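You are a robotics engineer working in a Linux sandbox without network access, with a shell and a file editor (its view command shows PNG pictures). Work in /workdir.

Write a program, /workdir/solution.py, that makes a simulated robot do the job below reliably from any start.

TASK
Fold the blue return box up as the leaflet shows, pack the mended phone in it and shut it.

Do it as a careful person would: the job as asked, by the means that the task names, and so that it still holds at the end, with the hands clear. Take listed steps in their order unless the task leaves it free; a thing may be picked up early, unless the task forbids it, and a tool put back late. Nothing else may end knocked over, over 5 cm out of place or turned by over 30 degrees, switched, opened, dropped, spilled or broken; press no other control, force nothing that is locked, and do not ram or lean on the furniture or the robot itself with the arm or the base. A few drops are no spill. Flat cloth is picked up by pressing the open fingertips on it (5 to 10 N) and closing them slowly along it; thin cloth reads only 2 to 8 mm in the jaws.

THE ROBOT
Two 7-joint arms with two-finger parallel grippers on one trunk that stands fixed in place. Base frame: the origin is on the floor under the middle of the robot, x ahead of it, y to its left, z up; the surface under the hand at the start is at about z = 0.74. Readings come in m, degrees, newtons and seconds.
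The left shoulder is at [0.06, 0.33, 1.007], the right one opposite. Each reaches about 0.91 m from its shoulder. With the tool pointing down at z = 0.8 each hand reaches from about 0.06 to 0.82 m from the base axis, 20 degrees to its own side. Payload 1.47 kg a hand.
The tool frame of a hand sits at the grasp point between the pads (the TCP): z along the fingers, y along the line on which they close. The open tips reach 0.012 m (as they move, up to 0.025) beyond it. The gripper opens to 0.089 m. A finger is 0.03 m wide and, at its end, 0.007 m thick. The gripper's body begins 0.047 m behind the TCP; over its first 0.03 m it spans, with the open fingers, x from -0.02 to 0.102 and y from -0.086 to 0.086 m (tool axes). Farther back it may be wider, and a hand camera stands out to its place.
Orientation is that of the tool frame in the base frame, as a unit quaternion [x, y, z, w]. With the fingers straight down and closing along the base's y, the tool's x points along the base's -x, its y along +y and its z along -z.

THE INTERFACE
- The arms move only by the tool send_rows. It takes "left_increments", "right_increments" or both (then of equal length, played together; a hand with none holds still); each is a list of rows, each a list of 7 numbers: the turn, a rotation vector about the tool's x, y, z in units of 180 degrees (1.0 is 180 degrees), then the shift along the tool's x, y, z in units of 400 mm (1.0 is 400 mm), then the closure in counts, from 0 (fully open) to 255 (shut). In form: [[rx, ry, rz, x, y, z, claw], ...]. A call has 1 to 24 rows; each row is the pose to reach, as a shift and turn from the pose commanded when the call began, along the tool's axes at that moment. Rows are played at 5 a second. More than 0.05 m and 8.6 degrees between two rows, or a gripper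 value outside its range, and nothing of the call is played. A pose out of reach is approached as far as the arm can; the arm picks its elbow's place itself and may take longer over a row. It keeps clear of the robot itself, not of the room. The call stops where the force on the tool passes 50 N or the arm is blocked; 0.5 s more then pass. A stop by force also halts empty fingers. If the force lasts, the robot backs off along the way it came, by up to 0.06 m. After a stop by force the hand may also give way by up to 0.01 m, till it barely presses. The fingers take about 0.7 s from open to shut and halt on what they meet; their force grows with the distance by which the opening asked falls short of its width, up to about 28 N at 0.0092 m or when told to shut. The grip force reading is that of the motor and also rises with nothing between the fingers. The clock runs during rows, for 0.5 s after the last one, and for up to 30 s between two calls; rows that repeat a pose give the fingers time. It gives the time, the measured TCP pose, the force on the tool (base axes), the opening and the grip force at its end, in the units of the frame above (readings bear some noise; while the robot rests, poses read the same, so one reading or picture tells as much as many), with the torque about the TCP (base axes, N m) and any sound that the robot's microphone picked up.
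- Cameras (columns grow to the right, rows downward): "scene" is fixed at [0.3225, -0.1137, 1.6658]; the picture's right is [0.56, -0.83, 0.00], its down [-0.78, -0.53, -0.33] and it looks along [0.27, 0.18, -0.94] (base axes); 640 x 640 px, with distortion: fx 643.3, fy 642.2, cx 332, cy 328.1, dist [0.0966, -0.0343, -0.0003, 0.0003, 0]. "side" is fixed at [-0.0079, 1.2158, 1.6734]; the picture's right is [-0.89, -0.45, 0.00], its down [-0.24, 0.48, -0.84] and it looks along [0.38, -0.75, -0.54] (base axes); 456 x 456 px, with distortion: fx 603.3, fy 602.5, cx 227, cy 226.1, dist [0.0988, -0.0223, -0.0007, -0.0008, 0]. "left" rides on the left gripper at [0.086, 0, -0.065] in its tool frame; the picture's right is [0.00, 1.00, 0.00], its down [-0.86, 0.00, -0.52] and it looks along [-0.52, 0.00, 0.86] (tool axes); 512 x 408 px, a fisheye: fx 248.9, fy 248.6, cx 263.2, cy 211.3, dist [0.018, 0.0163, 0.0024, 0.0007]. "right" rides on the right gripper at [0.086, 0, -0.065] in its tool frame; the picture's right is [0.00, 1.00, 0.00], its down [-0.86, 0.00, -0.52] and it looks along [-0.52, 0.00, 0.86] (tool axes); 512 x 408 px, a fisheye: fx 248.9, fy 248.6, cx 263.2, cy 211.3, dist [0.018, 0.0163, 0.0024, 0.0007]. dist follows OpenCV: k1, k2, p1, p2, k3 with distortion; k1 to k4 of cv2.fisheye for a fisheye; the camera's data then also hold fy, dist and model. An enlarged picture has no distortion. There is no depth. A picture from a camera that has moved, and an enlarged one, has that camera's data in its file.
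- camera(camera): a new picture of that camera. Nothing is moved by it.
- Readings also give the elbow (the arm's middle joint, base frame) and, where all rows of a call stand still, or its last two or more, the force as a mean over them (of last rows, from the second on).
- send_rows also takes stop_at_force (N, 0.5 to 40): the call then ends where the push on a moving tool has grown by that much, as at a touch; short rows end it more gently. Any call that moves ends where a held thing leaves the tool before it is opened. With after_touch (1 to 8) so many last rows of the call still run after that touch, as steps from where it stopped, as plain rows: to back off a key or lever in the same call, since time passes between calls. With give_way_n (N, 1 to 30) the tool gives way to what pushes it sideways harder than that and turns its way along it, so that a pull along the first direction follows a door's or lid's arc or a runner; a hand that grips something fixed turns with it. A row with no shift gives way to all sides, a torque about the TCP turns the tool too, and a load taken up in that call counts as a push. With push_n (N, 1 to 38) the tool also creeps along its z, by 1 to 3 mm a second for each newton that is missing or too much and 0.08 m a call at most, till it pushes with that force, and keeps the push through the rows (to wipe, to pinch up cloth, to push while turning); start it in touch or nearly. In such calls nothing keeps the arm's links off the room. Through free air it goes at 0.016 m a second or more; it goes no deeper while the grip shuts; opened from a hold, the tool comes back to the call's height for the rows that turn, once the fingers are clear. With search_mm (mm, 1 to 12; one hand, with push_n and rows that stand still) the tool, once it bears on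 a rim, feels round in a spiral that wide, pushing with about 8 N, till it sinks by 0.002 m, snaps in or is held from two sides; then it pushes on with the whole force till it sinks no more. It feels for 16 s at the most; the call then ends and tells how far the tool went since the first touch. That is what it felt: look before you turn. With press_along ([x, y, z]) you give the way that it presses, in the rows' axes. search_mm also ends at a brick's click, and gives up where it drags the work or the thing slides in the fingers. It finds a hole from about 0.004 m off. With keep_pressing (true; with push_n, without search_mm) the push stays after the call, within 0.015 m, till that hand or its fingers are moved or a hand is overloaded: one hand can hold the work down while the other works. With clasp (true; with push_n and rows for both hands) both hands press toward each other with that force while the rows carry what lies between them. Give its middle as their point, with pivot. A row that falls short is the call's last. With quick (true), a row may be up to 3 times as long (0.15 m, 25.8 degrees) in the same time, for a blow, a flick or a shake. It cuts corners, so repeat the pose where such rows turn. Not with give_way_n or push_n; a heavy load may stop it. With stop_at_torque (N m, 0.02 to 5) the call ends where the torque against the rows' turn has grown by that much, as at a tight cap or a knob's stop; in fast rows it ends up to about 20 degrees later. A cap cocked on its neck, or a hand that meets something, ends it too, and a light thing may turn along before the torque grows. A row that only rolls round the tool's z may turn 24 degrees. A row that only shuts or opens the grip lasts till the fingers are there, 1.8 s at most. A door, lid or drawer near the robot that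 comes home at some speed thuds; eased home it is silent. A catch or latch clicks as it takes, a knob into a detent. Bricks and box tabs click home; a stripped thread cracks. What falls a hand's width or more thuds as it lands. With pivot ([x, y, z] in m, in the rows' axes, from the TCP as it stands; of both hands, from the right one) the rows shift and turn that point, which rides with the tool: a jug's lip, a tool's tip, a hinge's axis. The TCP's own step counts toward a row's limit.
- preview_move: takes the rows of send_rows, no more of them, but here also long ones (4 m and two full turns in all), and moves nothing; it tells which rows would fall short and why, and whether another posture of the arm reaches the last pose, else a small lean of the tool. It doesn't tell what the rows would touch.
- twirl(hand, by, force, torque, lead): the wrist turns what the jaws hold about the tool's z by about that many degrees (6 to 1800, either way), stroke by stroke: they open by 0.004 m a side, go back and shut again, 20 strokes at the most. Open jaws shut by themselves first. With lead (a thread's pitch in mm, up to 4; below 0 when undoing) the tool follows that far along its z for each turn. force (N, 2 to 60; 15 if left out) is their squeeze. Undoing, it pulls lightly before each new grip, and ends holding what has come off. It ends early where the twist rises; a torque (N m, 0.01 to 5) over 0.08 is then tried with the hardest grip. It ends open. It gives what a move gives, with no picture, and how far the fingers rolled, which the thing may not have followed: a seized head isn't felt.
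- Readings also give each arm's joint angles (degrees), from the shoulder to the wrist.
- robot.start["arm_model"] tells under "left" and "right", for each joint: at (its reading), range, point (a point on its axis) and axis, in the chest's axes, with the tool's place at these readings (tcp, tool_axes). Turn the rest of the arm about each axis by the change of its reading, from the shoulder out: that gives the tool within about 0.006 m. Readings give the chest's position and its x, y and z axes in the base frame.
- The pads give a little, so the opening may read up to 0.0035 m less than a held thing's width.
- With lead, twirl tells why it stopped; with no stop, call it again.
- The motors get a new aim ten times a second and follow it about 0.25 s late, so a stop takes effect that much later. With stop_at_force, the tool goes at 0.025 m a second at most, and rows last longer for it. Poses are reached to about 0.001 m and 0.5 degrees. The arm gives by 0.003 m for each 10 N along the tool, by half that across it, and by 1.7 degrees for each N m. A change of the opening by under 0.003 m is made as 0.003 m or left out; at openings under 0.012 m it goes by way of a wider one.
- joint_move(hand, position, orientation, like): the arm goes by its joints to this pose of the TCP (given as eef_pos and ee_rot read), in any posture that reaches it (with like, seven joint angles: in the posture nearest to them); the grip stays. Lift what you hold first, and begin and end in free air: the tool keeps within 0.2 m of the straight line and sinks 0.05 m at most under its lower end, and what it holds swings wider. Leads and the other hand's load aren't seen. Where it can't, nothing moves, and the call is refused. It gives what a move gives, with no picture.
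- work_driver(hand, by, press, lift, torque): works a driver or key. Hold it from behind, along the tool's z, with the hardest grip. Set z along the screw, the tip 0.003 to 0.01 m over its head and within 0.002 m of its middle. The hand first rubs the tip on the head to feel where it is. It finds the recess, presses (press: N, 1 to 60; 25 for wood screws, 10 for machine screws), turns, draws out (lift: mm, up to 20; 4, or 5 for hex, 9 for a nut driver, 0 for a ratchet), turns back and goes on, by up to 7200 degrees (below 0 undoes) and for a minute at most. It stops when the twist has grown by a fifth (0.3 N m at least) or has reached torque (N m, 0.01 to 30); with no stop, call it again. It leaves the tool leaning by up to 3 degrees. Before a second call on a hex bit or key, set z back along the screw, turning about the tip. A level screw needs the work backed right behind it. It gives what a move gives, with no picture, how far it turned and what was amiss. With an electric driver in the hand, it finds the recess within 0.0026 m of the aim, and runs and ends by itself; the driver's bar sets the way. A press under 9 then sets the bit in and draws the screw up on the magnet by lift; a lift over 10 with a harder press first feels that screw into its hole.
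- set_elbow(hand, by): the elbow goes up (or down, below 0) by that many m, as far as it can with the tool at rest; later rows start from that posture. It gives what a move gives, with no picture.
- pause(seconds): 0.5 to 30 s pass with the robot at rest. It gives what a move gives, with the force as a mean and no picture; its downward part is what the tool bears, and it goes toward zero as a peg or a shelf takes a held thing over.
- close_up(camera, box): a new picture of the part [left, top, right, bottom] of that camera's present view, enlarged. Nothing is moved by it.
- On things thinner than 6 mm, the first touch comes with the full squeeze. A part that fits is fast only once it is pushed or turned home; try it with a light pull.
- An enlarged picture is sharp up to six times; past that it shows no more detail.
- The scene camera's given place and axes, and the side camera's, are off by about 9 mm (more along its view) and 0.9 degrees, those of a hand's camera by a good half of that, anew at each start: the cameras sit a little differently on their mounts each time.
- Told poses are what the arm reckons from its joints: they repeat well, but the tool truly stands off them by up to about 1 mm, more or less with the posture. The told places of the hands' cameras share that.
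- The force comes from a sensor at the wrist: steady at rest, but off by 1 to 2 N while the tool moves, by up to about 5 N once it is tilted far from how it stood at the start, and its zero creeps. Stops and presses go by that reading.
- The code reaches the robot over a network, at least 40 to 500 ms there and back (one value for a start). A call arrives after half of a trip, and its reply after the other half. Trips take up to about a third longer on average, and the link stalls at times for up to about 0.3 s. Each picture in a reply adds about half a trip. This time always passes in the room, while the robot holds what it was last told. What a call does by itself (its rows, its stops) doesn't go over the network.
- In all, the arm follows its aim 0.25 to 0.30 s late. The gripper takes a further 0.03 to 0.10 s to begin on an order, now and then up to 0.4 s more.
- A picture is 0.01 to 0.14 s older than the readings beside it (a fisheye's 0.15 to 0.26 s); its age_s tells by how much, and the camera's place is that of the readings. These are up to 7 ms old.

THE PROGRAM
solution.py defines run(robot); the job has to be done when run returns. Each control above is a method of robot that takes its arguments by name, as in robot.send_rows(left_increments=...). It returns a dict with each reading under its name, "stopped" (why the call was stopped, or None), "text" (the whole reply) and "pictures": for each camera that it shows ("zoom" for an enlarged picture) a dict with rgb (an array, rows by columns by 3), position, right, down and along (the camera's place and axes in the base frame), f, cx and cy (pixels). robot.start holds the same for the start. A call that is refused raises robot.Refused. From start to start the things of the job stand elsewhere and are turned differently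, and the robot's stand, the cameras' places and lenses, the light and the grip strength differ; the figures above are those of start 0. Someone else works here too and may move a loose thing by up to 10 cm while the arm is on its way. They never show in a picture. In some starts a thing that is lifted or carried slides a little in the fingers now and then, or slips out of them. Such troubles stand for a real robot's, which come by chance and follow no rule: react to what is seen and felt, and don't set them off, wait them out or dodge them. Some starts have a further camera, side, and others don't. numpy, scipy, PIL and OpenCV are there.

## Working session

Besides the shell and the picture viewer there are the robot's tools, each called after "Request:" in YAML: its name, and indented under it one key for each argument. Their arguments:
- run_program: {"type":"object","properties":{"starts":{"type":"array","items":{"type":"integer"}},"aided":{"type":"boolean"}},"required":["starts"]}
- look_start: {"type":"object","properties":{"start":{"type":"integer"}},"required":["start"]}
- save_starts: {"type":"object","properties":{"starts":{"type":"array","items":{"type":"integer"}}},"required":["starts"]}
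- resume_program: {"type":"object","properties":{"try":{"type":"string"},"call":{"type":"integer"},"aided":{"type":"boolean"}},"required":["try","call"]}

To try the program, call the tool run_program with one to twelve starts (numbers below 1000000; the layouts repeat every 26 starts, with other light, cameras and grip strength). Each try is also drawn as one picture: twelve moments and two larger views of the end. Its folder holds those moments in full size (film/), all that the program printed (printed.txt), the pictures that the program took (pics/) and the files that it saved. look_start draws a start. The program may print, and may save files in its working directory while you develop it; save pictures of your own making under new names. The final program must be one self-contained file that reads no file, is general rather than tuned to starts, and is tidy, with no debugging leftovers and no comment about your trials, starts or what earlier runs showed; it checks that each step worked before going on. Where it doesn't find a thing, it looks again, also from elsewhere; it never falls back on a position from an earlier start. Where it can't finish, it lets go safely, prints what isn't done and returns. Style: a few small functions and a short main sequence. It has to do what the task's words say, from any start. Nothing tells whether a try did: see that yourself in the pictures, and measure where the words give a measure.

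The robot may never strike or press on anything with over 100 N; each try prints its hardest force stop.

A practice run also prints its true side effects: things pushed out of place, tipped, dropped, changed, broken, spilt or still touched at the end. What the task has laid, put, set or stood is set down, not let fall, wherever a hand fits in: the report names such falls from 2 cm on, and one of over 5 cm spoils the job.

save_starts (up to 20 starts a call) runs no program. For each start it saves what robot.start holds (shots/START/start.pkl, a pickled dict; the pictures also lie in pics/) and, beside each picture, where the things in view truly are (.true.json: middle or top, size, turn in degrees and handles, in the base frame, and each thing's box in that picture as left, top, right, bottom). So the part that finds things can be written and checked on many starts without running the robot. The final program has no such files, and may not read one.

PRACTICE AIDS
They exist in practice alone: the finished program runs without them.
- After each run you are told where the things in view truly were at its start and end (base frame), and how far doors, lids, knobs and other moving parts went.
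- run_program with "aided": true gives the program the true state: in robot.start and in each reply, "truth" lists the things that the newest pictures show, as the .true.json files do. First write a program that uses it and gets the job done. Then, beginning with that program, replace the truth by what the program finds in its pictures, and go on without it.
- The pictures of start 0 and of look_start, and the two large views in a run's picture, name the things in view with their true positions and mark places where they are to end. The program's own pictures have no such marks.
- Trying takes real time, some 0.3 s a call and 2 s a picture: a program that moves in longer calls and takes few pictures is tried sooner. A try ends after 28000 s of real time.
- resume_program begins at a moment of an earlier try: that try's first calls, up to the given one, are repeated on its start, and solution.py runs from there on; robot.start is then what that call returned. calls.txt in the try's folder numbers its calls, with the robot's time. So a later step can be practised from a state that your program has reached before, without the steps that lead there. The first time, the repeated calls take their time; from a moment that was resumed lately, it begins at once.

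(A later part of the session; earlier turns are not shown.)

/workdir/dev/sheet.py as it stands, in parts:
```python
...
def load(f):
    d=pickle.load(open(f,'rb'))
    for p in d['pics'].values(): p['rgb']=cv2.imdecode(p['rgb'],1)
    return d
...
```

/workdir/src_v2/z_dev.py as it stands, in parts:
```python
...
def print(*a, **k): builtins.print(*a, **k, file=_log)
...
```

```bash
cd /workdir; cat src/c_place.py src/d_fold.py
```

```text
def stroke(rig, eyes, box, by, shift):
    """Press two fingertips on the flat blank and turn and slide it about its middle."""
    middle, arms = box.at(MIDDLE), {}
    ring = 24 * np.array([[cos(a), sin(a)] for a in range(0, 360, 45)])
    for hand in SIDE:
        outward = SIDE[hand] * turn(UP, -by / 2)[:, 1]
        arms[hand] = next(r * outward for r in range(125, 0, -5)
                          if CARD.covers((box.local(middle + r * outward)[:2] + ring)[None]).any(0).sum() == len(ring) or r <= 80)

    def pose(hand, angle, slide, z=4):
        return tips_at(middle + slide + turn(UP, angle) @ arms[hand] + UP * z, pointing_down(angle - by / 2), 0)

    rig.move({hand: [pose(hand, 0, 0, 45)] for hand in SIDE})
    if np.linalg.norm(eyes.box().at(MIDDLE) - middle) > 8:
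        return
    rig.move({hand: [pose(hand, 0, 0, 12), pose(hand, 0, 0)] for hand in SIDE})
    rig.move({hand: [pose(hand, 0, 0)] * 4 + [pose(hand, a, 0) for a in np.linspace(0, by, 7)[1:]] + [pose(hand, by, shift)] * 2
              for hand in SIDE}, step=12, push_n=7)
    log(rig, f'stroke {by:.0f} {shift} F={rig.force("left")[2]:.1f} {rig.force("right")[2]:.1f}', None, 'x')
    rig.rise(SIDE, 45)


def is_square(box, depth):
    return abs(box.yaw) < 5 and np.linalg.norm(box.at(MIDDLE) - [depth, 50, TABLE]) < 18


def square_up(rig, eyes, depth):
    """Bring the flat blank in front of the robot with its lid to the left."""
    for _ in range(10):
        box = eyes.box()
        if is_square(box, depth):
            return
        shift = np.array([depth, 50, TABLE]) - box.at(MIDDLE)
        stroke(rig, eyes, box, np.clip(-1.6 * box.yaw, -60, 60) * (np.linalg.norm(shift) < 45), 1.2 * shift)


def phone_pose(point, heading, z, width):
    """Fingertips at this height across the phone; far out the tool leans so that the arm reaches."""
    away = (point - [60, -330, 0]) * [1, 1, 0]
    distance = np.linalg.norm(away)
    axes = turn(np.cross(away / distance, UP), np.clip((distance - 700) / 6, 0, 15)) @ pointing_down(heading)
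    span = max(width, 50)
    return tips_at([point[0], point[1], TABLE + z + abs(axes[2, 1]) * span / 2], axes, span)[:2] + (width,)


def take_phone(rig, eyes):
    """Grip the phone across its middle and lift it just off the table."""
    seen = eyes.phone()
    for _ in range(4):
        point, heading = seen[0], 10 + wrap(seen[1] - 10, 180)
        rig.go('right', rig.shifted('right', UP * max(TABLE + 110 - rig.tips('right')[2], 0)),
               phone_pose(point, heading, 110, 84), phone_pose(point, heading, 60, 84))
        seen = eyes.phone()
        if np.linalg.norm(seen[0] - point) < 10 and abs(wrap(seen[1] - heading, 180)) < 10:
            break
    else:
        raise Trouble('the phone does not lie still')
    point, heading = seen[0], heading + wrap(seen[1] - heading, 180)
    rig.go('right', phone_pose(point, heading, 26, 84))
    if rig.go('right', phone_pose(point, heading, 5, 84), stop_at_force=5) and rig.tips('right')[2] > TABLE + 13:
        raise Trouble('the fingers do not get down beside the phone')
    rig.go('right', phone_pose(point, heading, 5, 56), *[phone_pose(point, heading, 5, 30)] * 2, gape=10)
    rig.go('right', phone_pose(point, heading, 17, 30), step=8, laden=True)
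    log(rig, f'phone {rig.width("right"):.1f}', Lane(Box(*point[:2], 0), 'right'), 'x')
    if not 44 < rig.width('right') < 54:
        raise Trouble('the phone is not in the fingers')


def set_phone(rig, way, floor):
    """Carry the phone through these (point, heading, height) and set it down on a floor of this height."""
    point, heading, _ = way[-1]
    lost = rig.go('right', *[phone_pose(*stop, 30) for stop in way], phone_pose(point, heading, floor + 17, 30), step=25, laden=True)
    if lost or rig.width('right') < 44:
        raise Trouble('the phone slipped out of the fingers')
    rig.go('right', phone_pose(point, heading, floor + 2, 30), stop_at_force=2.5)
    log(rig, 'set down', Lane(Box(*point[:2], 0), 'right'), 'x')


def is_clear(phone):
    point, heading = phone
    return point[1] + 59 * abs(sin(heading)) + 25 * abs(cos(heading)) < -240


def clear_phone(rig, eyes, depth):
    """Lay the phone to the right of the room that the blank needs."""
    take_phone(rig, eyes)
    set_phone(rig, [(np.array([depth + 20, -295, TABLE]), 0, 17)], 0)


def hold(rig, lane, s, force, lean, above):
    """Keep the card pressed on the table with shut fingertips."""
    hand = lane.hand
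    rig.go(hand, lane.pose(s, 75, lean), lane.pose(s, above, lean))
    toward = np.array([60, 330 * SIDE[hand], 0]) - rig.tips(hand) * [1, 1, 0]
    if above > 9:
        rig.go(hand, *[rig.aim[hand]] * 8, push_n=force / 2)
    rig.go(hand, *[rig.aim[hand]] * 9, push_n=force, keep_pressing=True, along=0.4 * toward / np.linalg.norm(toward) - UP)
    log(rig, 'hold', lane, K)


def raise_edge(rig, lane, edge, force, path):
    """Catch a flat panel's edge with one finger pad and swing it up, so that it stays a little raised.

    The path gives how far inward and upward the pad goes, and the tool's lean."""
    hand = lane.hand

    def pad(s, z, lean=6):
        return lane.pose(s, z, lean, 45, 1)

    rig.go(hand, pad(edge + 8, 80), pad(edge + 8, 7), step=25)
    rig.rest(hand)
    zero, z = rig.force(hand), -1
    for _ in range(6):
        rig.go(hand, *[pad(edge + 8, z)] * 3, step=4)
        excess = (rig.force(hand) - zero)[2] - 3
        log(rig, f'table {z:.1f}', lane, K, 1)
        if abs(excess) < 1.5:
            break
        z += excess / 2
    s = edge - force / 2
    for _ in range(6):
        rig.go(hand, *[pad(s, z)] * 3, step=3)
        felt = rig.force(hand) - zero
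        missing = force + 0.3 * felt[2] - felt @ lane.out
        log(rig, f'edge {s:.1f}', lane, K, 1)
        if missing < 1:
            break
        s -= min(missing * 0.7, 3.5)
    z = lane.where(rig, 1)[1]
    rig.go(hand, *[pad(s - inward, z + up, lean) for inward, up, lean in path], step=7)
    log(rig, 'lifted', lane, K, 1)
    s, z = lane.where(rig, 1)
    rig.go(hand, pad(s + 20, z + 12, 30), lane.pose(edge + 25, max(z + 12, 50), 35), step=15)


def slip_under(rig, lane, edge, depth, lean):
    """Put the shut fingertips under a raised edge."""
    rig.go(lane.hand, lane.pose(edge + 25, 55, lean), lane.pose(edge + 20, 18, lean), step=20)
    rig.settle(lane.hand)
    rig.go(lane.hand, lane.pose(edge + 18, 6, lean), step=10)
    log(rig, 'rest', lane, K)
    rig.go(lane.hand, lane.pose(edge - depth, 6, lean), step=8)


def behind(lane, hinge, radius, angle, lean, base=1.5):
    """The pose in which the shut fingertips bear on the outside of a panel that stands at this angle."""
    return lane.pose(hinge + radius * cos(angle) + 1.5 * sin(angle) + 6.5 * cos(lean),
                     base + radius * sin(angle) - 1.5 * cos(angle) - 6.5 * sin(lean), lean)


def crease(rig, lane, angle, lean, radius):
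    """Push an upright long wall over to this angle, let the fold set, and back away."""
    hand, goal = lane.hand, behind(lane, 56.4, radius, angle, lean)
    rig.go(hand, behind(lane, 56.4, radius, 85, lean), step=12)
    stop = rig.go(hand, *[behind(lane, 56.4, radius, a, lean) for a in np.linspace(85, angle, 20)], goal, step=10)
    for _ in range(4):
        log(rig, 'over', lane, K)
        lag = goal[0] - rig.pose(hand)[0]
        if stop or np.linalg.norm(lag) < 1.2:
            break
        stop = rig.go(hand, *[rig.shifted(hand, lag)] * 2, step=4)
    if not stop:
        rig.note(rig.robot.pause(seconds=12))
    log(rig, 'held', lane, K)
    rig.go(hand, *[behind(lane, 56.4, radius, a, lean) for a in (125, 105, 90)], lane.pose(112, 35, lean), step=12)


def raise_front(rig, eyes):
    """Prise the front edge off the table, then overbend the front wall so that it stands by itself."""
    box = eyes.box()
    left, right = Lane(box, 'left', -32), Lane(box, 'right', -32)
    park(rig, 'right', 10, box.centre[0])
    if box.angles['front wall'] < 35:
        hold(rig, left, 82, 18, 15, 9)
        raise_edge(rig, right, 104.5, 6, ((3, 28, 10), (10.5, 55, 15), (23, 80, 19), (35, 96, 23), (48, 110, 26)))
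        eyes.expect({'tilt': 11, 'back wall': 11})
        box = eyes.box()
        left, right = Lane(box, 'left', -32), Lane(box, 'right', -32)
        if box.height((40, -104)) < 15:
            raise Trouble('the front edge slipped off the finger')
        slip_under(rig, right, 104.5, 10, 35)
        rig.rise(['left'], 45)
        hold(rig, left, -8, 15, 35, 25)
    else:
        hold(rig, left, -8, 15, 35, 25)
        slip_under(rig, right, 104.5, 0, 35)
    rig.go('right', *[behind(right, 56.4, 36, a, 35) for a in (35, 50, 65, 80)], step=10)
    eyes.expect({'front wall': 70}, {'tilt': 4})
    crease(rig, Lane(eyes.box(), 'right', -32), 150, 35, 36)
    eyes.expect({'front wall': 88, 'left front ear': -18, 'right front ear': -18}, {'tilt': 13})


def raise_back(rig, eyes):
    """Swing the lid up and overbend the back wall so that it stands by itself."""
    box = eyes.box()
    left, right = Lane(box, 'left', -15), Lane(box, 'right', -15)
    park(rig, 'right', 10, box.centre[0])
    rig.move({'left': [left.pose(290, 120, 35)], 'right': [right.pose(120, 100, 30), right.pose(15, 100, 15)]})
    hold(rig, right, 16, 13, 15, 25)
    eyes.expect({'tilt': 0})
    box = eyes.box()
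    left = Lane(box, 'left', -15)
    if box.angles['back wall'] < 45:
        slip_under(rig, left, 260, 14, 45)
        rig.go('left', *[behind(left, 56.4, np.interp(a, [60, 88], [186, 165]), a, 50) for a in (8, 15, 22, 30, 40, 50, 60, 70, 80, 88)], step=25)
        log(rig, 'lid up', left, K)
        eyes.expect({'back wall': 80, 'lid': 9})
        left = Lane(eyes.box(), 'left', -15)
    else:
        rig.go('left', left.pose(230, 45, 48), left.pose(112, 30, 48), behind(left, 56.4, 49, 55, 48), step=20)
    crease(rig, left, 138, 48, 49)
    rig.go('left', left.pose(230, 45, 48), step=25)
    eyes.expect({'back wall': 77}, {'lid': -21})


def swivel(rig, eyes, box, goal):
    """Slide and turn the box to the goal by the wall that the right hand holds."""
    by, (point, axes, _) = wrap(goal.yaw - box.yaw), rig.aim['right']
    rig.go('right', *[(box.centre + k * (goal.centre - box.centre) + turn(UP, k * by) @ (point - box.centre), turn(UP, k * by) @ axes, 0)
                      for k in np.linspace(0, 1, 13)[1:]], step=25)
    eyes.expect({'x': goal.centre[0], 'y': goal.centre[1], 'yaw': box.angles['yaw'] + by})


def is_at(box, goal):
    return abs(wrap(box.yaw - goal.yaw)) < 6 and np.linalg.norm(box.centre - goal.centre) < 22


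def turn_by_front(rig, eyes, goal):
    """Take the upright front wall from above and turn the box by it."""
    box = eyes.box()
    grip, axes = box.at((-60, -58, 18)), pointing_down(box.yaw)
    park(rig, 'right', 10, box.centre[0])
    rig.go('right', *rig.swing('right', grip + 75 * UP, box.yaw, 45))
    rig.go('right', tips_at(grip, axes, 45), step=20)
    rig.go('right', tips_at(grip, axes, 0), gape=12)
    log(rig, f'pinched {rig.width("right"):.1f}', None, K)
    swivel(rig, eyes, box, goal)
```

```bash
cd /workdir; cat src/e_sides.py src/f_pack.py src/y_main.py
```

```text
def fold_ear(rig, lane, end):
    """Sweep an ear in well past square; end is +1 for the front wall's ear and -1 for the back wall's."""
    def pose(s, inward, z=17):
        return lane.pose(s, z, 50, v=end * (56.4 - inward))

    back = -66 if end > 0 else -48
    rig.go(lane.hand, pose(165, back, 65), pose(150, back, 25), pose(123, back), step=25)
    rig.go(lane.hand, *[pose(*p) for p in ((123, -5), (120, 10), (113, 25), (101, 36), (85, 38), (76, 37), (70, 36))], step=10)
    log(rig, 'ear', lane, K)
    rig.note(rig.robot.pause(seconds=5))
    rig.go(lane.hand, pose(76, 37, 15), pose(85, 38, 13), pose(101, 36, 11), pose(113, 32, 10), pose(130, 30, 12), pose(160, 30, 65), step=12)
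    log(rig, 'off', lane, K)


def roll_wall(rig, lane, curled):
    """Stand the outer wall up, roll the inner wall over the ears and pinch it home.

    The inner fingertip first bears close to the fold, so that both of its creases bend."""
    hand = lane.hand

    def tip(*points):
        return [lane.pose(s, z, lean, width, -1) for s, z, lean, width in points]

    rig.go(hand, lane.pose(225, 100, 35), lane.pose(225, 30, 35), lane.pose(210, 18, 35), step=25)
    way = ((135, 9), (124, 26), (108, 38), (103, 46), (98, 58)) if curled else ((187, 9), (178, 22), (156, 39), (130, 55), (113, 61), (98, 62))
    rig.go(hand, *[lane.pose(s, z, 35) for s, z in way], step=12)
    log(rig, 'rising', lane, K, -1)
    rig.go(hand, *[rig.aim[hand]] * 10, push_n=20, along=rig.aim[hand][1][:, 2], keep_pressing=True)
    log(rig, 'peak', lane, K, -1)
    s, z = lane.where(rig)
    rig.go(hand, *tip((s, z, 20, 0), *[(s - 2, z - 2, 5, 0)] * 5), swing=4, push_n=20, along=rig.aim[hand][1][:, 2])
    log(rig, 'corner', lane, K, -1)
    rig.bear(hand)
    rig.go(hand, *tip((86, 49, 0, 0), (83, 49, -8, 8), (80, 50, -8, 32), (72, 47, 0, 37), (62, 42, 0, 42)), step=4, gape=5)
    log(rig, 'astride', lane, K, -1)
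    rig.bear(hand)
    rig.go(hand, *tip((58, 33, 0, 45), (60, 22, 0, 43)), step=5)
    log(rig, 'half', lane, K, -1)
    rig.go(hand, *tip((65, 14, 0, 39), (69, 9, 0, 35)), step=5)
    log(rig, 'rolled', lane, K, -1)
    rig.go(hand, *tip((77, 8, 0, 28), (83, 8, 0, 21), (89, 10, 0, 12)), step=4, gape=4)
    log(rig, 'closing', lane, K)
    rig.go(hand, *[lane.pose(95, 11)] * 3, step=3)
    log(rig, 'closed', lane, K)
    rig.go(hand, lane.pose(95, 11, 0, 36), gape=6)
    rig.go(hand, lane.pose(95, 70, 0, 36), step=20)
    log(rig, 'free', lane, K)


def press_top(rig, lane):
    rig.go(lane.hand, lane.pose(91, 66), *[lane.pose(91, 42)] * 3, step=5)
    log(rig, 'pressed', lane, K)
    rig.go(lane.hand, lane.pose(95, 66))


def clamp_back(rig, lane):
    """Pinch the end of the back wall, which stands it upright, and press the box on the table."""
    hand = lane.hand
    rig.go(hand, *rig.swing(hand, lane.pose(200, 120, v=-58)[0], lane.skew - 90 * SIDE[hand], 50))
    rig.go(hand, lane.crosswise(170, 70, 58, 50, -58), lane.crosswise(82, 18, 58, 50, -58), step=20)
    log(rig, 'astride', lane, K)
    rig.go(hand, lane.crosswise(82, 18, 58, 0, -56.4), gape=8)
    rig.go(hand, *[lane.crosswise(82, 15, 58, 0, -56.4)] * 3, step=3)
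    log(rig, 'clamped', lane, K)


def hold_side(rig, lane):
    """Pinch a finished side wall and press it on the table."""
    rig.go(lane.hand, *rig.swing(lane.hand, lane.pose(95, 85)[0], lane.skew, 36))
    rig.go(lane.hand, lane.pose(95, 24, 0, 36), step=20)
    rig.go(lane.hand, lane.pose(95, 24), *[lane.pose(95, 20)] * 3, gape=10)
    log(rig, 'holds', lane, K)


def part(hand, name):
    """The name of the panel that lies on this hand's side while the lid is toward the robot."""
    return f'{OTHER[hand]} {name}'


def fold_side(rig, eyes, hand):
    """Fold the two ears on this hand's side in and lock the side wall over them, while the other hand holds the box."""
    box, ears = eyes.box(), {1: part(hand, 'front ear'), -1: part(hand, 'back ear')}
    outer, top, inner = (part(hand, name) for name in ('outer wall', 'wall top', 'inner wall'))
    park(rig, 'right', 22, box.centre[0])
    (clamp_back if hand == 'right' else hold_side)(rig, Lane(box, OTHER[hand]))
    eyes.expect({'back wall': 90})
    rig.go(hand, *rig.swing(hand, Lane(box, hand).pose(190, 130)[0], Lane(box, hand).skew, 0))
    box = eyes.box()
    if box.angles[outer] < 30:
        for end, ear in ears.items():
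            if box.angles[ear] < 65:
                fold_ear(rig, Lane(box, hand), end)
                eyes.expect({ear: 83})
        box = eyes.box()
        if min(box.angles[ear] for ear in ears.values()) < 65:
            raise Trouble('an ear does not stay in')
        if box.height((200 * SIDE[hand], 0)) < 22:
            raise_edge(rig, Lane(box, hand), 201.5, 5, ((2, 10, 9), (6.5, 20, 13), (14, 30, 22), (25, 40, 32), (37, 50, 35), (49, 60, 35), (62, 70, 32)))
            eyes.expect({outer: 10, top: 9, inner: 20})
            box = eyes.box()
        if box.height((200 * SIDE[hand], 0)) < 22:
            raise Trouble('the side wall slipped off the finger')
    lane, clicks = Lane(box, hand, -12), rig.clicks
    eyes.expect({outer: 90, top: 90, inner: 90}, {ear: 90 for ear in ears.values()})
    if box.angles[outer] < 83:
        roll_wall(rig, lane, box.angles[outer] > 30)
    if rig.clicks < clicks + 2:
        press_top(rig, lane)


def take_lid(rig, lane, height):
    """Pinch the leaning lid from above, this far up from its hinge, and stand it upright."""
    tilt = -lane.box.angles['lid']

    def pose(s, d, width, tilt):
        upright = lane.crosswise(s, 49.8 + d, 20, width, -56.4)
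        point, axes, _ = lane.tilted(upright, tilt)
        return tips_at(point + axes[:, 2] * reach(width), lane.tilted(upright, tilt / 3)[1], width)

    rig.go(lane.hand, *rig.swing(lane.hand, lane.pose(110, 240, v=-100)[0], lane.skew - 90 * SIDE[lane.hand], 70))
    rig.go(lane.hand, pose(60, 180, 70, tilt), pose(35, height, 70, tilt), step=25)
    log(rig, 'astride', lane, K)
    rig.go(lane.hand, pose(35, height, 20, tilt / 2), pose(35, height, 0, 0), gape=10, step=8)
    log(rig, f'lid held {rig.width(lane.hand):.1f}', lane, K)


def fold_wing(rig, eyes, hand):
    """Sweep the lid's wing on this hand's side in well past square, while the other hand holds the lid."""
    box = eyes.box()
    lane = Lane(box, hand)

    def pose(s, inward, d=64):
        return lane.pose(87 + s, 49.8 + d, 45, v=inward - 56.4)

    park(rig, 'right', -7, box.centre[0])
    take_lid(rig, Lane(box, OTHER[hand]), 100)
    rig.go(hand, *rig.swing(hand, lane.pose(200, 190, v=-80)[0], lane.skew, 0))
    rig.go(hand, pose(75, -35, 80), pose(26, -32), step=25)
    path = ((26, -5), (24, 10), (17, 24), (6, 33), (-8, 35), (-18, 35), (-25, 34))
    rig.go(hand, *[pose(*p) for p in path], step=10)
    log(rig, 'wing', lane, K)
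    rig.note(rig.robot.pause(seconds=10))
    rig.go(hand, *[pose(*p) for p in path[:2:-1]], pose(30, 33), pose(70, 33, 85), step=12)
    log(rig, 'off', lane, K)
    eyes.expect({part(hand, 'lid wing'): 86}, {'lid': -14})


def bend_flap(rig, eyes):
    """Lay the lid back by its flap, which bends the flap forward."""
    box = eyes.box()
    lane = Lane(box, 'left')
    park(rig, 'right', -7, box.centre[0])
    hold_side(rig, Lane(box, 'right', 25))
    take_lid(rig, lane, 122)
    held = rig.aim['left']

    def pose(lid, flap):
        return lane.tilted(lane.tilted(held, -flap, (-56.4, 159.4)), lid)

    rig.go('left', *[pose(68 * k, 105 * max(1.3 * k - 0.3, 0)) for k in np.linspace(0, 1, 16)[1:]], step=12)
    log(rig, 'flap', lane, K)
    rig.note(rig.robot.pause(seconds=6))
    rig.go('left', pose(60, 88), pose(52, 72), pose(43, 55), step=12)
    rig.go('left', rig.shifted('left', 0, 50), gape=10)
    rig.go('left', rig.shifted('left', -60 * rig.aim['left'][1][:, 2]), step=25)
    eyes.expect({'lid': -37, 'tuck flap': 53})


def turn_by_side(rig, eyes, goal):
    box = eyes.box()
    park(rig, 'right', -7, box.centre[0])
    hold_side(rig, Lane(box, 'right', 25, box.yaw - 90))
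    swivel(rig, eyes, box, goal)


def is_packed(phone, box):
    x, y, _ = box.local(phone[0])
    across = phone[1] - box.yaw
    return abs(x) + 59 * abs(cos(across)) + 25 * abs(sin(across)) < 87 and abs(y) + 59 * abs(sin(across)) + 25 * abs(cos(across)) < 50


def pack_phone(rig, eyes):
    park(rig, 'right', 5, eyes.box().centre[0])
    take_phone(rig, eyes)
    box = eyes.box()
    set_phone(rig, [(box.at((0, -150, 0)), box.yaw, 17), (box.at((0, -120, 0)), box.yaw, 70), (box.at((0, 2, 0)), box.yaw, 70)], 3)


def lift_lid(rig, box):
    """Bring the lid up past upright while the other hand pinches the front wall."""
    left, right = Lane(box, 'left'), Lane(box, 'right', -35)
    rig.move({'right': [right.pose(57, 100, 0, 40), right.pose(57, 20, 0, 40)],
              'left': [left.pose(220, 170, 45), left.pose(175, 95, 55)]}, step=25)
    rig.go('right', right.pose(56.4, 20, 0, 0), right.pose(56.4, 17, 0, 0), gape=10)
    log(rig, 'front pinched', right, K)
    rig.go('left', *[behind(left, 60, 90, a, np.interp(a, [40, 90], [55, 40]), 49.6) for a in np.linspace(32, 118, 10)], step=15)
    log(rig, 'lid', left, K)
    rig.note(rig.robot.pause(seconds=4))
    rig.go('left', behind(left, 60, 90, 90, 40, 49.6), left.pose(110, 120, 40), left.pose(90, 36, 40), step=20)
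    rig.go('right', right.pose(56.4, 20, 0, 30))
    rig.go('right', right.pose(56.4, 75, 0, 30), right.pose(120, 200, 0, 50))
    log(rig, 'lid up', left, K)


def tuck_pose(lane, lid, flap, radius=27, width=36):
    """The pose with the outer fingertip on the flap and the inner one on the lid, for these angles (the lid's over level)."""
    slope = lid - flap
    s = 109.6 * cos(lid) + radius * cos(slope) - 1.5 * sin(slope)
    z = 109.6 * sin(lid) + radius * sin(slope) + 1.5 * cos(slope)
    depth = 1.5 + s * sin(lid) - z * cos(lid)
    lean = max(np.degrees(np.arcsin(min(depth / width, 1))) - lid, 0) if lid < 60 else 0
    return lane.pose(s - 59, z + 49.8, lean, width, 1)


def tuck_flap(rig, box):
    """Lower the lid with its flap curled in behind the front wall, and press it shut."""
    left, right = Lane(box, 'left'), Lane(box, 'right', -35)
    rig.go('left', left.pose(63, 36, 40), step=10)
    rig.go('right', right.pose(20, 230, 0, 36), tuck_pose(right, 88, 30), step=25)
    way = (80, 55), (70, 75), (62, 88), (55, 98), (48, 106), (42, 112), (36, 116), (30, 118), (25, 118), (21, 116), (18, 112)
    rig.go('right', *[tuck_pose(right, *angles) for angles in way], step=7)
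    log(rig, 'tucked', right, K, 1)
    s, z = right.where(rig, -1)
    rig.go('right', right.pose(s, z - 2, 0, 50, -1), gape=4, swing=5)
    rig.go('right', right.pose(s + 3, 68, 0, 50, -1), *[right.pose(s + 3, 46, 0, 50, -1)] * 3, step=4)
    log(rig, 'press', right, K, -1)
    rig.note(rig.robot.pause(seconds=15))
    rig.go('right', right.pose(s + 3, 70, 0, 50, -1), step=5)
    log(rig, 'shut', right, K, -1)


def shut_box(rig, eyes):
    box = eyes.box()
    park(rig, 'right', 5, box.centre[0])
    lift_lid(rig, box)
    eyes.expect({'lid': 4}, {'tuck flap': 45})
    tuck_flap(rig, eyes.box())
    eyes.expect({'lid': 91, 'tuck flap': 88})


def plan(rig, eyes):
    """The steps of the job in order: what each is for, how to tell that it is done, and how to do it."""
    lay = eyes.lay[0]
    near, far = np.clip(500, lay - 83, lay - 53), np.clip(500, lay - 83, lay + 10)
    endways, lengthways = Box(far, 65, 90), Box(far, 0, 0)

    def folded(name, angle):
        return lambda: eyes.box().angles[name] > angle

    def locked(hand, clicks):
        return lambda: eyes.box().angles[part(hand, 'outer wall')] > 80 and rig.clicks >= clicks

    return [('moving the phone out of the way', lambda: is_clear(eyes.phone()), clear_phone, near),
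            ('sliding the blank into place', lambda: is_square(eyes.box(), near), square_up, near),
            ('raising the front wall', folded('front wall', 83), raise_front),
            ('raising the back wall', folded('back wall', 70), raise_back),
            ('turning the box', lambda: is_at(eyes.box(), endways), turn_by_front, endways),
            ('locking the first side wall', locked('right', 2), fold_side, 'right'),
            ('locking the second side wall', locked('left', 4), fold_side, 'left'),
            ('folding the first wing of the lid', folded(part('left', 'lid wing'), 75), fold_wing, 'left'),
            ('folding the second wing of the lid', folded(part('right', 'lid wing'), 75), fold_wing, 'right'),
            ('bending the flap', folded('tuck flap', 35), bend_flap),
            ('turning the box back', lambda: is_at(eyes.box(), lengthways), turn_by_side, lengthways),
            ('packing the phone', lambda: is_packed(eyes.phone(), eyes.box()), pack_phone),
            ('shutting the box', folded('lid', 87), shut_box)]


def see_to(rig, eyes, what, done, act, *arguments):
    """Do a step till it is seen to be done, with the hands drawn back after each try."""
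    reason = 'it did not hold'
    for tries in range(5):
        try:
            if done():
                log(rig, f'== {what} ({tries})', None, K)
                return
            if tries < 4:
                act(rig, eyes, *arguments)
        except (Trouble, rig.robot.Refused) as trouble:
            log(rig, f'TROUBLE {trouble}', None, K)
            reason = trouble
        withdraw(rig)
    raise Trouble(f'{what} ({reason}) and all that comes after it')


def run(robot):
    rig = Rig(robot)
    eyes = Eyes(rig)
    try:
        for hand in SIDE:
            park(rig, hand)
        eyes.calibrate()
        for step in plan(rig, eyes):
            see_to(rig, eyes, *step)
        print('The box is folded and shut, with the phone in it.')
    except (Trouble, robot.Refused) as trouble:
        withdraw(rig)
        print('Not done:', trouble)
```

```bash
cd /workdir; cat dev/mock.py dev/sum.sh dev/sheet.py dev/pv.py; ls runs | tail -20; ls runs/079_22* | head -80
```

```text
"""Kinematic stand-in for the robot: catches slips in the code and rows that are too long."""
import pickle, json, glob, os, sys, tempfile, runpy, numpy as np
from scipy.spatial.transform import Rotation
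class Robot:
    class Refused(Exception): pass
    def __init__(self, n=9):
        self.start = pickle.load(open(f'/workdir/shots/{n}/start.pkl', 'rb')); T = {}
        for f in glob.glob(f'/workdir/shots/{n}/pics/*.true.json'):
            d = json.load(open(f))
            for t in (d if isinstance(d, list) else d.get('things', d)): T[t['name']] = t
        self.start['truth'] = list(T.values()); self.s = dict(self.start); self.n = 0
    def reply(self, dt):
        self.s = dict(self.s, time=self.s['time'] + dt, stopped=None, pictures={}); self.n += 1; return self.s
    def send_rows(self, left_increments=None, right_increments=None, **o):
        self.s = dict(self.s)
        for h, rows in (('left', left_increments), ('right', right_increments)):
            if rows is None: continue
            assert 1 <= len(rows) <= 24; json.dumps(rows); json.dumps(o); a = np.array([[0] * 7] + rows, float)
            assert np.linalg.norm(np.diff(a[:, 3:6], axis=0), axis=1).max() * 400 <= 50
            r = Rotation.from_rotvec(a[:, :3] * np.pi); assert np.degrees((r[:-1].inv() * r[1:]).magnitude()).max() <= 8.6
            R = Rotation.from_quat(self.s[h + '_ee_rot'])
            self.s[h + '_eef_pos'] = (self.s[h + '_eef_pos'] + R.apply(a[-1, 3:6] * .4)).tolist(); self.s[h + '_ee_rot'] = (R * r[-1]).as_quat().tolist()
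            w = .0888 * (1 - a[-1, 6] / 255); self.s[h + '_gripper_width'] = .05 if abs(w - .03) < 1e-4 else w; n = len(rows)
        return self.reply(n / 5 + .5)
    def joint_move(self, hand, position, orientation, like=None):
        json.dumps([position, orientation, like]); self.s = dict(self.s, **{hand + '_eef_pos': position, hand + '_ee_rot': orientation}); return self.reply(3)
    def pause(self, seconds): return self.reply(seconds)
    def camera(self, camera): return dict(pictures={camera: self.start['pictures'][camera]}, stopped=None, text='')
Robot.skip = True
if __name__ == '__main__':
    os.chdir(tempfile.mkdtemp()); r = Robot(); g = runpy.run_path('/workdir/solution.py'); g['run'](r); print('mock ok', r.n, 'calls', round(r.s['time']), 's')
#!/bin/sh
for d in /workdir/runs/$1*; do echo "-- ${d##*/} $(awk 'BEGIN{m=0}{if($1>10&&$19<m){m=$19;t=$1}}END{print "min elbow y",m,"at",t}' $d/trace.txt)"; grep "==\|TROUBLE\|STOP\|HEARD\|WARN" $d/log.txt | grep -v "left the tool" | sed 's/; the commanded.*one//; s/(the readings.*stop)//; s/ done//' | cut -c1-150 | tr '\n' ';' | tr -s ' '; echo; done
import pickle,sys,cv2,numpy as np
def load(f):
    d=pickle.load(open(f,'rb'))
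    for p in d['pics'].values(): p['rgb']=cv2.imdecode(p['rgb'],1)
    return d
if __name__=='__main__':
    rows=[]
    for f in sys.argv[1:]:
        d=load(f); ims=[cv2.resize(d['pics'][c]['rgb'],None,fx=408/d['pics'][c]['rgb'].shape[0],fy=408/d['pics'][c]['rgb'].shape[0],interpolation=cv2.INTER_AREA) for c in ('scene','left','right')]
        rows.append(np.hstack(ims))
    cv2.imwrite('/workdir/dev/v.png',np.vstack(rows)[...,::-1])
import sys,glob,pickle,time; sys.path.insert(0,'/workdir/dev')
for f in ('a_rig','b_blank','b_eyes'): exec(open(f'/workdir/src/{f}.py').read())
np.set_printoptions(suppress=True,precision=1,linewidth=170)
from sheet import load
def truth_state(T):
    t=T['blue return box']; s=np.r_[1000*np.array(t['centre'][:2]),TABLE,t['yaw'],0,0,[T[n]['now'] if n in T else 0 for n in NAMES[1:]]]
    return s
def score(views,s,span=1.5):
    h,c=agreement(views,s,span); return h-0.3*c
def calib(run):
    D=[load(f) for f in sorted(glob.glob(run+'/look*.pkl'))[:8]]
    mounts={c:np.zeros(7) for c in CAMERAS}
    sc=[View('scene',D[i]['pics']['scene'],mounts['scene']) for i in (0,7)]
    hv=[View(h,d['pics'][h],mounts[h]) for d in D[1:7] for h in [d['tag'].split()[1]]]
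    s=max((fit(sc[1:],c,FLAT,(16,10,6,4)) for c in search(sc[1:],np.zeros(22))),key=lambda s:score(sc[1:],s,3))
    s0=s.copy()
    s=fit(sc+hv,s,FLAT,(40,40,30,20,14,9,6,4,3,2,2),mounts)
    return s,mounts,sc+hv,truth_state(D[0]['truth']),s0
def draw(view,s,span=3,zoom=1):
    im=cv2.resize(view.lens['rgb'],None,fx=zoom,fy=zoom,interpolation=cv2.INTER_CUBIC); axes,o,_,_=CARD.fold(s)
    P,n,_,sc=CARD.contour(view,axes,o); off=view.edges(P,n,sc,span)
    for p,e in zip((view.project(P)+.5)*zoom-.5,off): cv2.circle(im,np.int32(np.rint(p)).tolist(),1,(255,0,0) if np.isnan(e) else (0,255,0) if abs(e)<1 else (255,255,0),-1)
    return im
if __name__=='__main__':
    for run in sorted(glob.glob('/workdir/runs/07[59]_*')):
        t=time.time(); s,m,V,T,s0=calib(run)
        print(run[-11:],'scene only',s0[:4]-T[:4],'err',s[:4]-T[:4],[f'{h/c:.2f}' for h,c in (agreement([v],s,1) for v in V)],f'{time.time()-t:.1f}s'); print('     ',*m.values())
072_start5
073_start5
074_start18
074_start2
074_start22
074_start5
075_start18
075_start2
075_start22
075_start5
076_start2
077_start2
078_start18
078_start22
078_start5
079_start18
079_start2
079_start22
079_start5
080_start5ls: cannot access 'runs/079_22*': No such file or directory
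```

```bash
cd /workdir; df -h . | tail -1; du -sh runs; nproc; free -g | head -2; ls runs/079_start22 | head -20; ls runs/079_start22/pics | head -8; ls runs/079_start22/pics | wc -l; du -sh runs/079_start22/*.pkl | head -3; head -5 runs/079_start22/calls.txt | cut -c1-200; cat runs/079_start22/pics/$(ls runs/079_start22/pics | grep json | sed -n 12p) | head -c 1200
```

```text
/dev/vda        252G  2.5G   79G   4% /
974M	runs
2
               total        used        free      shared  buff/cache   available
Mem:               3           0           3           0           0           3
calls.txt
film
film.png
log.txt
look000.pkl
look001.pkl
look002.pkl
look003.pkl
look004.pkl
look005.pkl
look006.pkl
look007.pkl
look008.pkl
look009.pkl
look010.pkl
look011.pkl
look012.pkl
look013.pkl
look014.pkl
look015.pkl
000_left.json
000_left.png
000_right.json
000_right.png
000_scene.json
000_scene.png
000_side.json
000_side.png
266
1.1M	runs/079_start22/look000.pkl
1.1M	runs/079_start22/look001.pkl
1.1M	runs/079_start22/look002.pkl
1 4.1 s joint_move
2 8.3 s joint_move
3 9.6 s pause
4 9.8 s camera
5 10.2 s camera
{"position": [0.6386, 0.1987, 0.9978], "right": [-0.0036, -1.0, 0.0031], "down": [-0.855, 0.0046, 0.5185], "along": [-0.5185, -0.0007, -0.855], "f": 248.9, "cx": 263.2, "cy": 211.3, "fy": 248.6, "dist": [0.018, 0.0163, 0.0024, 0.0007], "model": "fisheye", "age_s": 0.223}
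```

```bash
cd /workdir; cat > dev/tags.py <<'E'
import sys,glob,pickle
for i,f in enumerate(sorted(glob.glob(sys.argv[1]+'/look*.pkl'))):
    d=pickle.load(open(f,'rb')); T=d['truth']; t=T['blue return box']
    A={''.join(w[0] for w in k.split()):x['now'] for k,x in T.items() if 'now' in x}
    print(i,round(d['time']),d['tag'],[round(1000*v) for v in t['centre'][:2]],round(t['yaw']),t['tilt'],' '.join(f'{k}={v:.0f}' for k,v in A.items() if abs(v)>3))
E
python3 dev/tags.py runs/079_start22 | cut -c1-220
```

```text
0 10 box dev_calib<<lambda> [564, 123] 18 0 
1 15 calib left <lambda><staged [564, 123] 18 0 
2 20 calib left <lambda><staged [564, 123] 18 0 
3 26 calib left <lambda><staged [564, 123] 18 0 
4 34 calib right <lambda><staged [564, 123] 18 0 
5 40 calib right <lambda><staged [564, 123] 18 0 
6 45 calib right <lambda><staged [564, 123] 18 0 
7 50 phone clear_phone<<lambda> [564, 123] 18 0 
8 52 phone take_phone<clear_phone [564, 123] 18 0 
9 59 phone take_phone<clear_phone [564, 123] 18 0 
10 79 phone clear_phone<<lambda> [564, 123] 18 0 
11 81 box square_up<<lambda> [564, 123] 18 0 
12 96 box square_up<<lambda> [524, 19] 19 0 
13 106 box square_up<<lambda> [504, 8] 8 0 
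14 116 box square_up<<lambda> [500, 5] 2 0 
15 120 box raise_front<<lambda> [500, 5] 2 0 
16 145 box raise_front<<lambda> [501, 7] 2 11 bw=10
17 162 box set_wall<raise_front [500, 10] 3 5 bw=14 fw=67
18 195 box set_wall<raise_front [497, 15] 2 14 bw=14 fw=88 lfe=-13 rfe=-13
19 197 box raise_back<<lambda> [497, 15] 2 14 bw=14 fw=88 lfe=-13 rfe=-13
20 211 box raise_back<<lambda> [497, 14] 2 0 bw=14 fw=88 lfe=-13 rfe=-13
21 222 box set_wall<raise_back [498, 13] 2 0 l=9 bw=80 fw=87 lfe=-13 rfe=-13
22 256 box set_wall<raise_back [497, 11] 2 0 l=-20 bw=76 fw=88 lfe=-13 rfe=-13
23 260 box turn_box<<lambda> [497, 11] 2 0 l=-20 bw=76 fw=88 lfe=-13 rfe=-13
24 270 box fold_sides<<lambda> [502, 63] 90 0 l=-20 bw=73 fw=90 lfe=-13 rfe=-13
25 292 box fold_side<fold_sides [505, 64] 90 0 l=-20 bw=90 fw=88 lfe=-13 rfe=-13
26 330 box fold_side<fold_sides [506, 65] 90 0 l=-20 bw=90 lbe=85 fw=85 lfe=82 rfe=-13
27 351 box fold_side<fold_sides [507, 66] 90 0 l=-20 bw=90 lbe=85 low=12 lwt=8 liw=21 fw=85 lfe=82 rfe=-13
28 383 box fold_sides<<lambda> [505, 64] 90 0 l=-20 bw=90 lbe=90 low=89 lwt=90 liw=89 fw=86 lfe=90 rfe=-13
29 398 box fold_side<fold_sides [507, 67] 90 0 l=-20 bw=90 lbe=90 low=90 lwt=90 liw=90 fw=88 lfe=90 rfe=-13
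30 435 box fold_side<fold_sides [506, 68] 90 0 l=-20 bw=90 lbe=90 low=90 lwt=90 rbe=80 liw=90 fw=88 lfe=90 rfe=87
31 457 box fold_side<fold_sides [506, 67] 90 0 l=-20 bw=88 lbe=90 low=90 lwt=91 rbe=81 liw=90 row=7 fw=88 lfe=90 rwt=10 riw=21 rfe=87
32 493 box fold_lid_parts<<lambda> [506, 66] 90 0 l=-20 bw=89 lbe=90 low=89 lwt=90 rbe=90 liw=90 row=89 fw=89 lfe=90 rwt=82 riw=97 rfe=90
33 533 box fold_lid_parts<<lambda> [507, 65] 90 0 l=-20 bw=90 lbe=90 rlw=84 low=89 lwt=90 rbe=90 liw=90 row=89 fw=89 lfe=90 rwt=82 riw=97 rfe=90
34 571 box fold_lid_parts<<lambda> [509, 65] 89 0 l=-20 llw=87 bw=90 lbe=90 rlw=84 low=89 lwt=90 rbe=90 liw=90 row=89 fw=90 lfe=90 rwt=82 riw=97 rfe=90
35 609 box pack_phone<<lambda> [511, 67] 89 0 l=-38 llw=87 bw=90 tf=52 lbe=90 rlw=84 low=90 lwt=90 rbe=90 liw=91 row=89 fw=90 lfe=90 rwt=82 riw=97 rfe=90
36 622 box pack_phone<<lambda> [501, 3] 0 0 l=-37 llw=87 bw=90 tf=52 lbe=90 rlw=84 low=89 lwt=89 rbe=90 liw=90 row=89 fw=90 lfe=90 rwt=82 riw=97 rfe=90
37 624 phone take_phone<pack_phone [501, 3] 0 0 l=-37 llw=87 bw=90 tf=52 lbe=90 rlw=84 low=89 lwt=89 rbe=90 liw=90 row=89 fw=90 lfe=90 rwt=82 riw=97 rfe=90
38 629 phone take_phone<pack_phone [501, 3] 0 0 l=-37 llw=87 bw=90 tf=52 lbe=90 rlw=84 low=89 lwt=89 rbe=90 liw=90 row=89 fw=90 lfe=90 rwt=82 riw=97 rfe=90
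39 637 box pack_phone<<lambda> [501, 3] 0 0 l=-37 llw=87 bw=90 tf=52 lbe=90 rlw=84 low=89 lwt=89 rbe=90 liw=90 row=89 fw=90 lfe=90 rwt=82 riw=97 rfe=90
40 650 box <lambda><staged [501, 3] 0 0 l=-37 llw=87 bw=90 tf=52 lbe=90 rlw=84 low=89 lwt=89 rbe=90 liw=90 row=89 fw=90 lfe=90 rwt=82 riw=97 rfe=90
41 675 box <lambda><staged [502, 4] -1 0 l=4 llw=87 bw=91 tf=48 lbe=90 rlw=84 low=89 lwt=89 rbe=90 liw=90 row=90 fw=90 lfe=90 rwt=82 riw=97 rfe=90
42 719 end run<<module> [501, 6] -2 0 l=91 llw=89 bw=91 tf=88 lbe=90 rlw=89 low=89 lwt=89 rbe=90 liw=90 row=90 fw=89 lfe=90 rwt=82 riw=97 rfe=90
```

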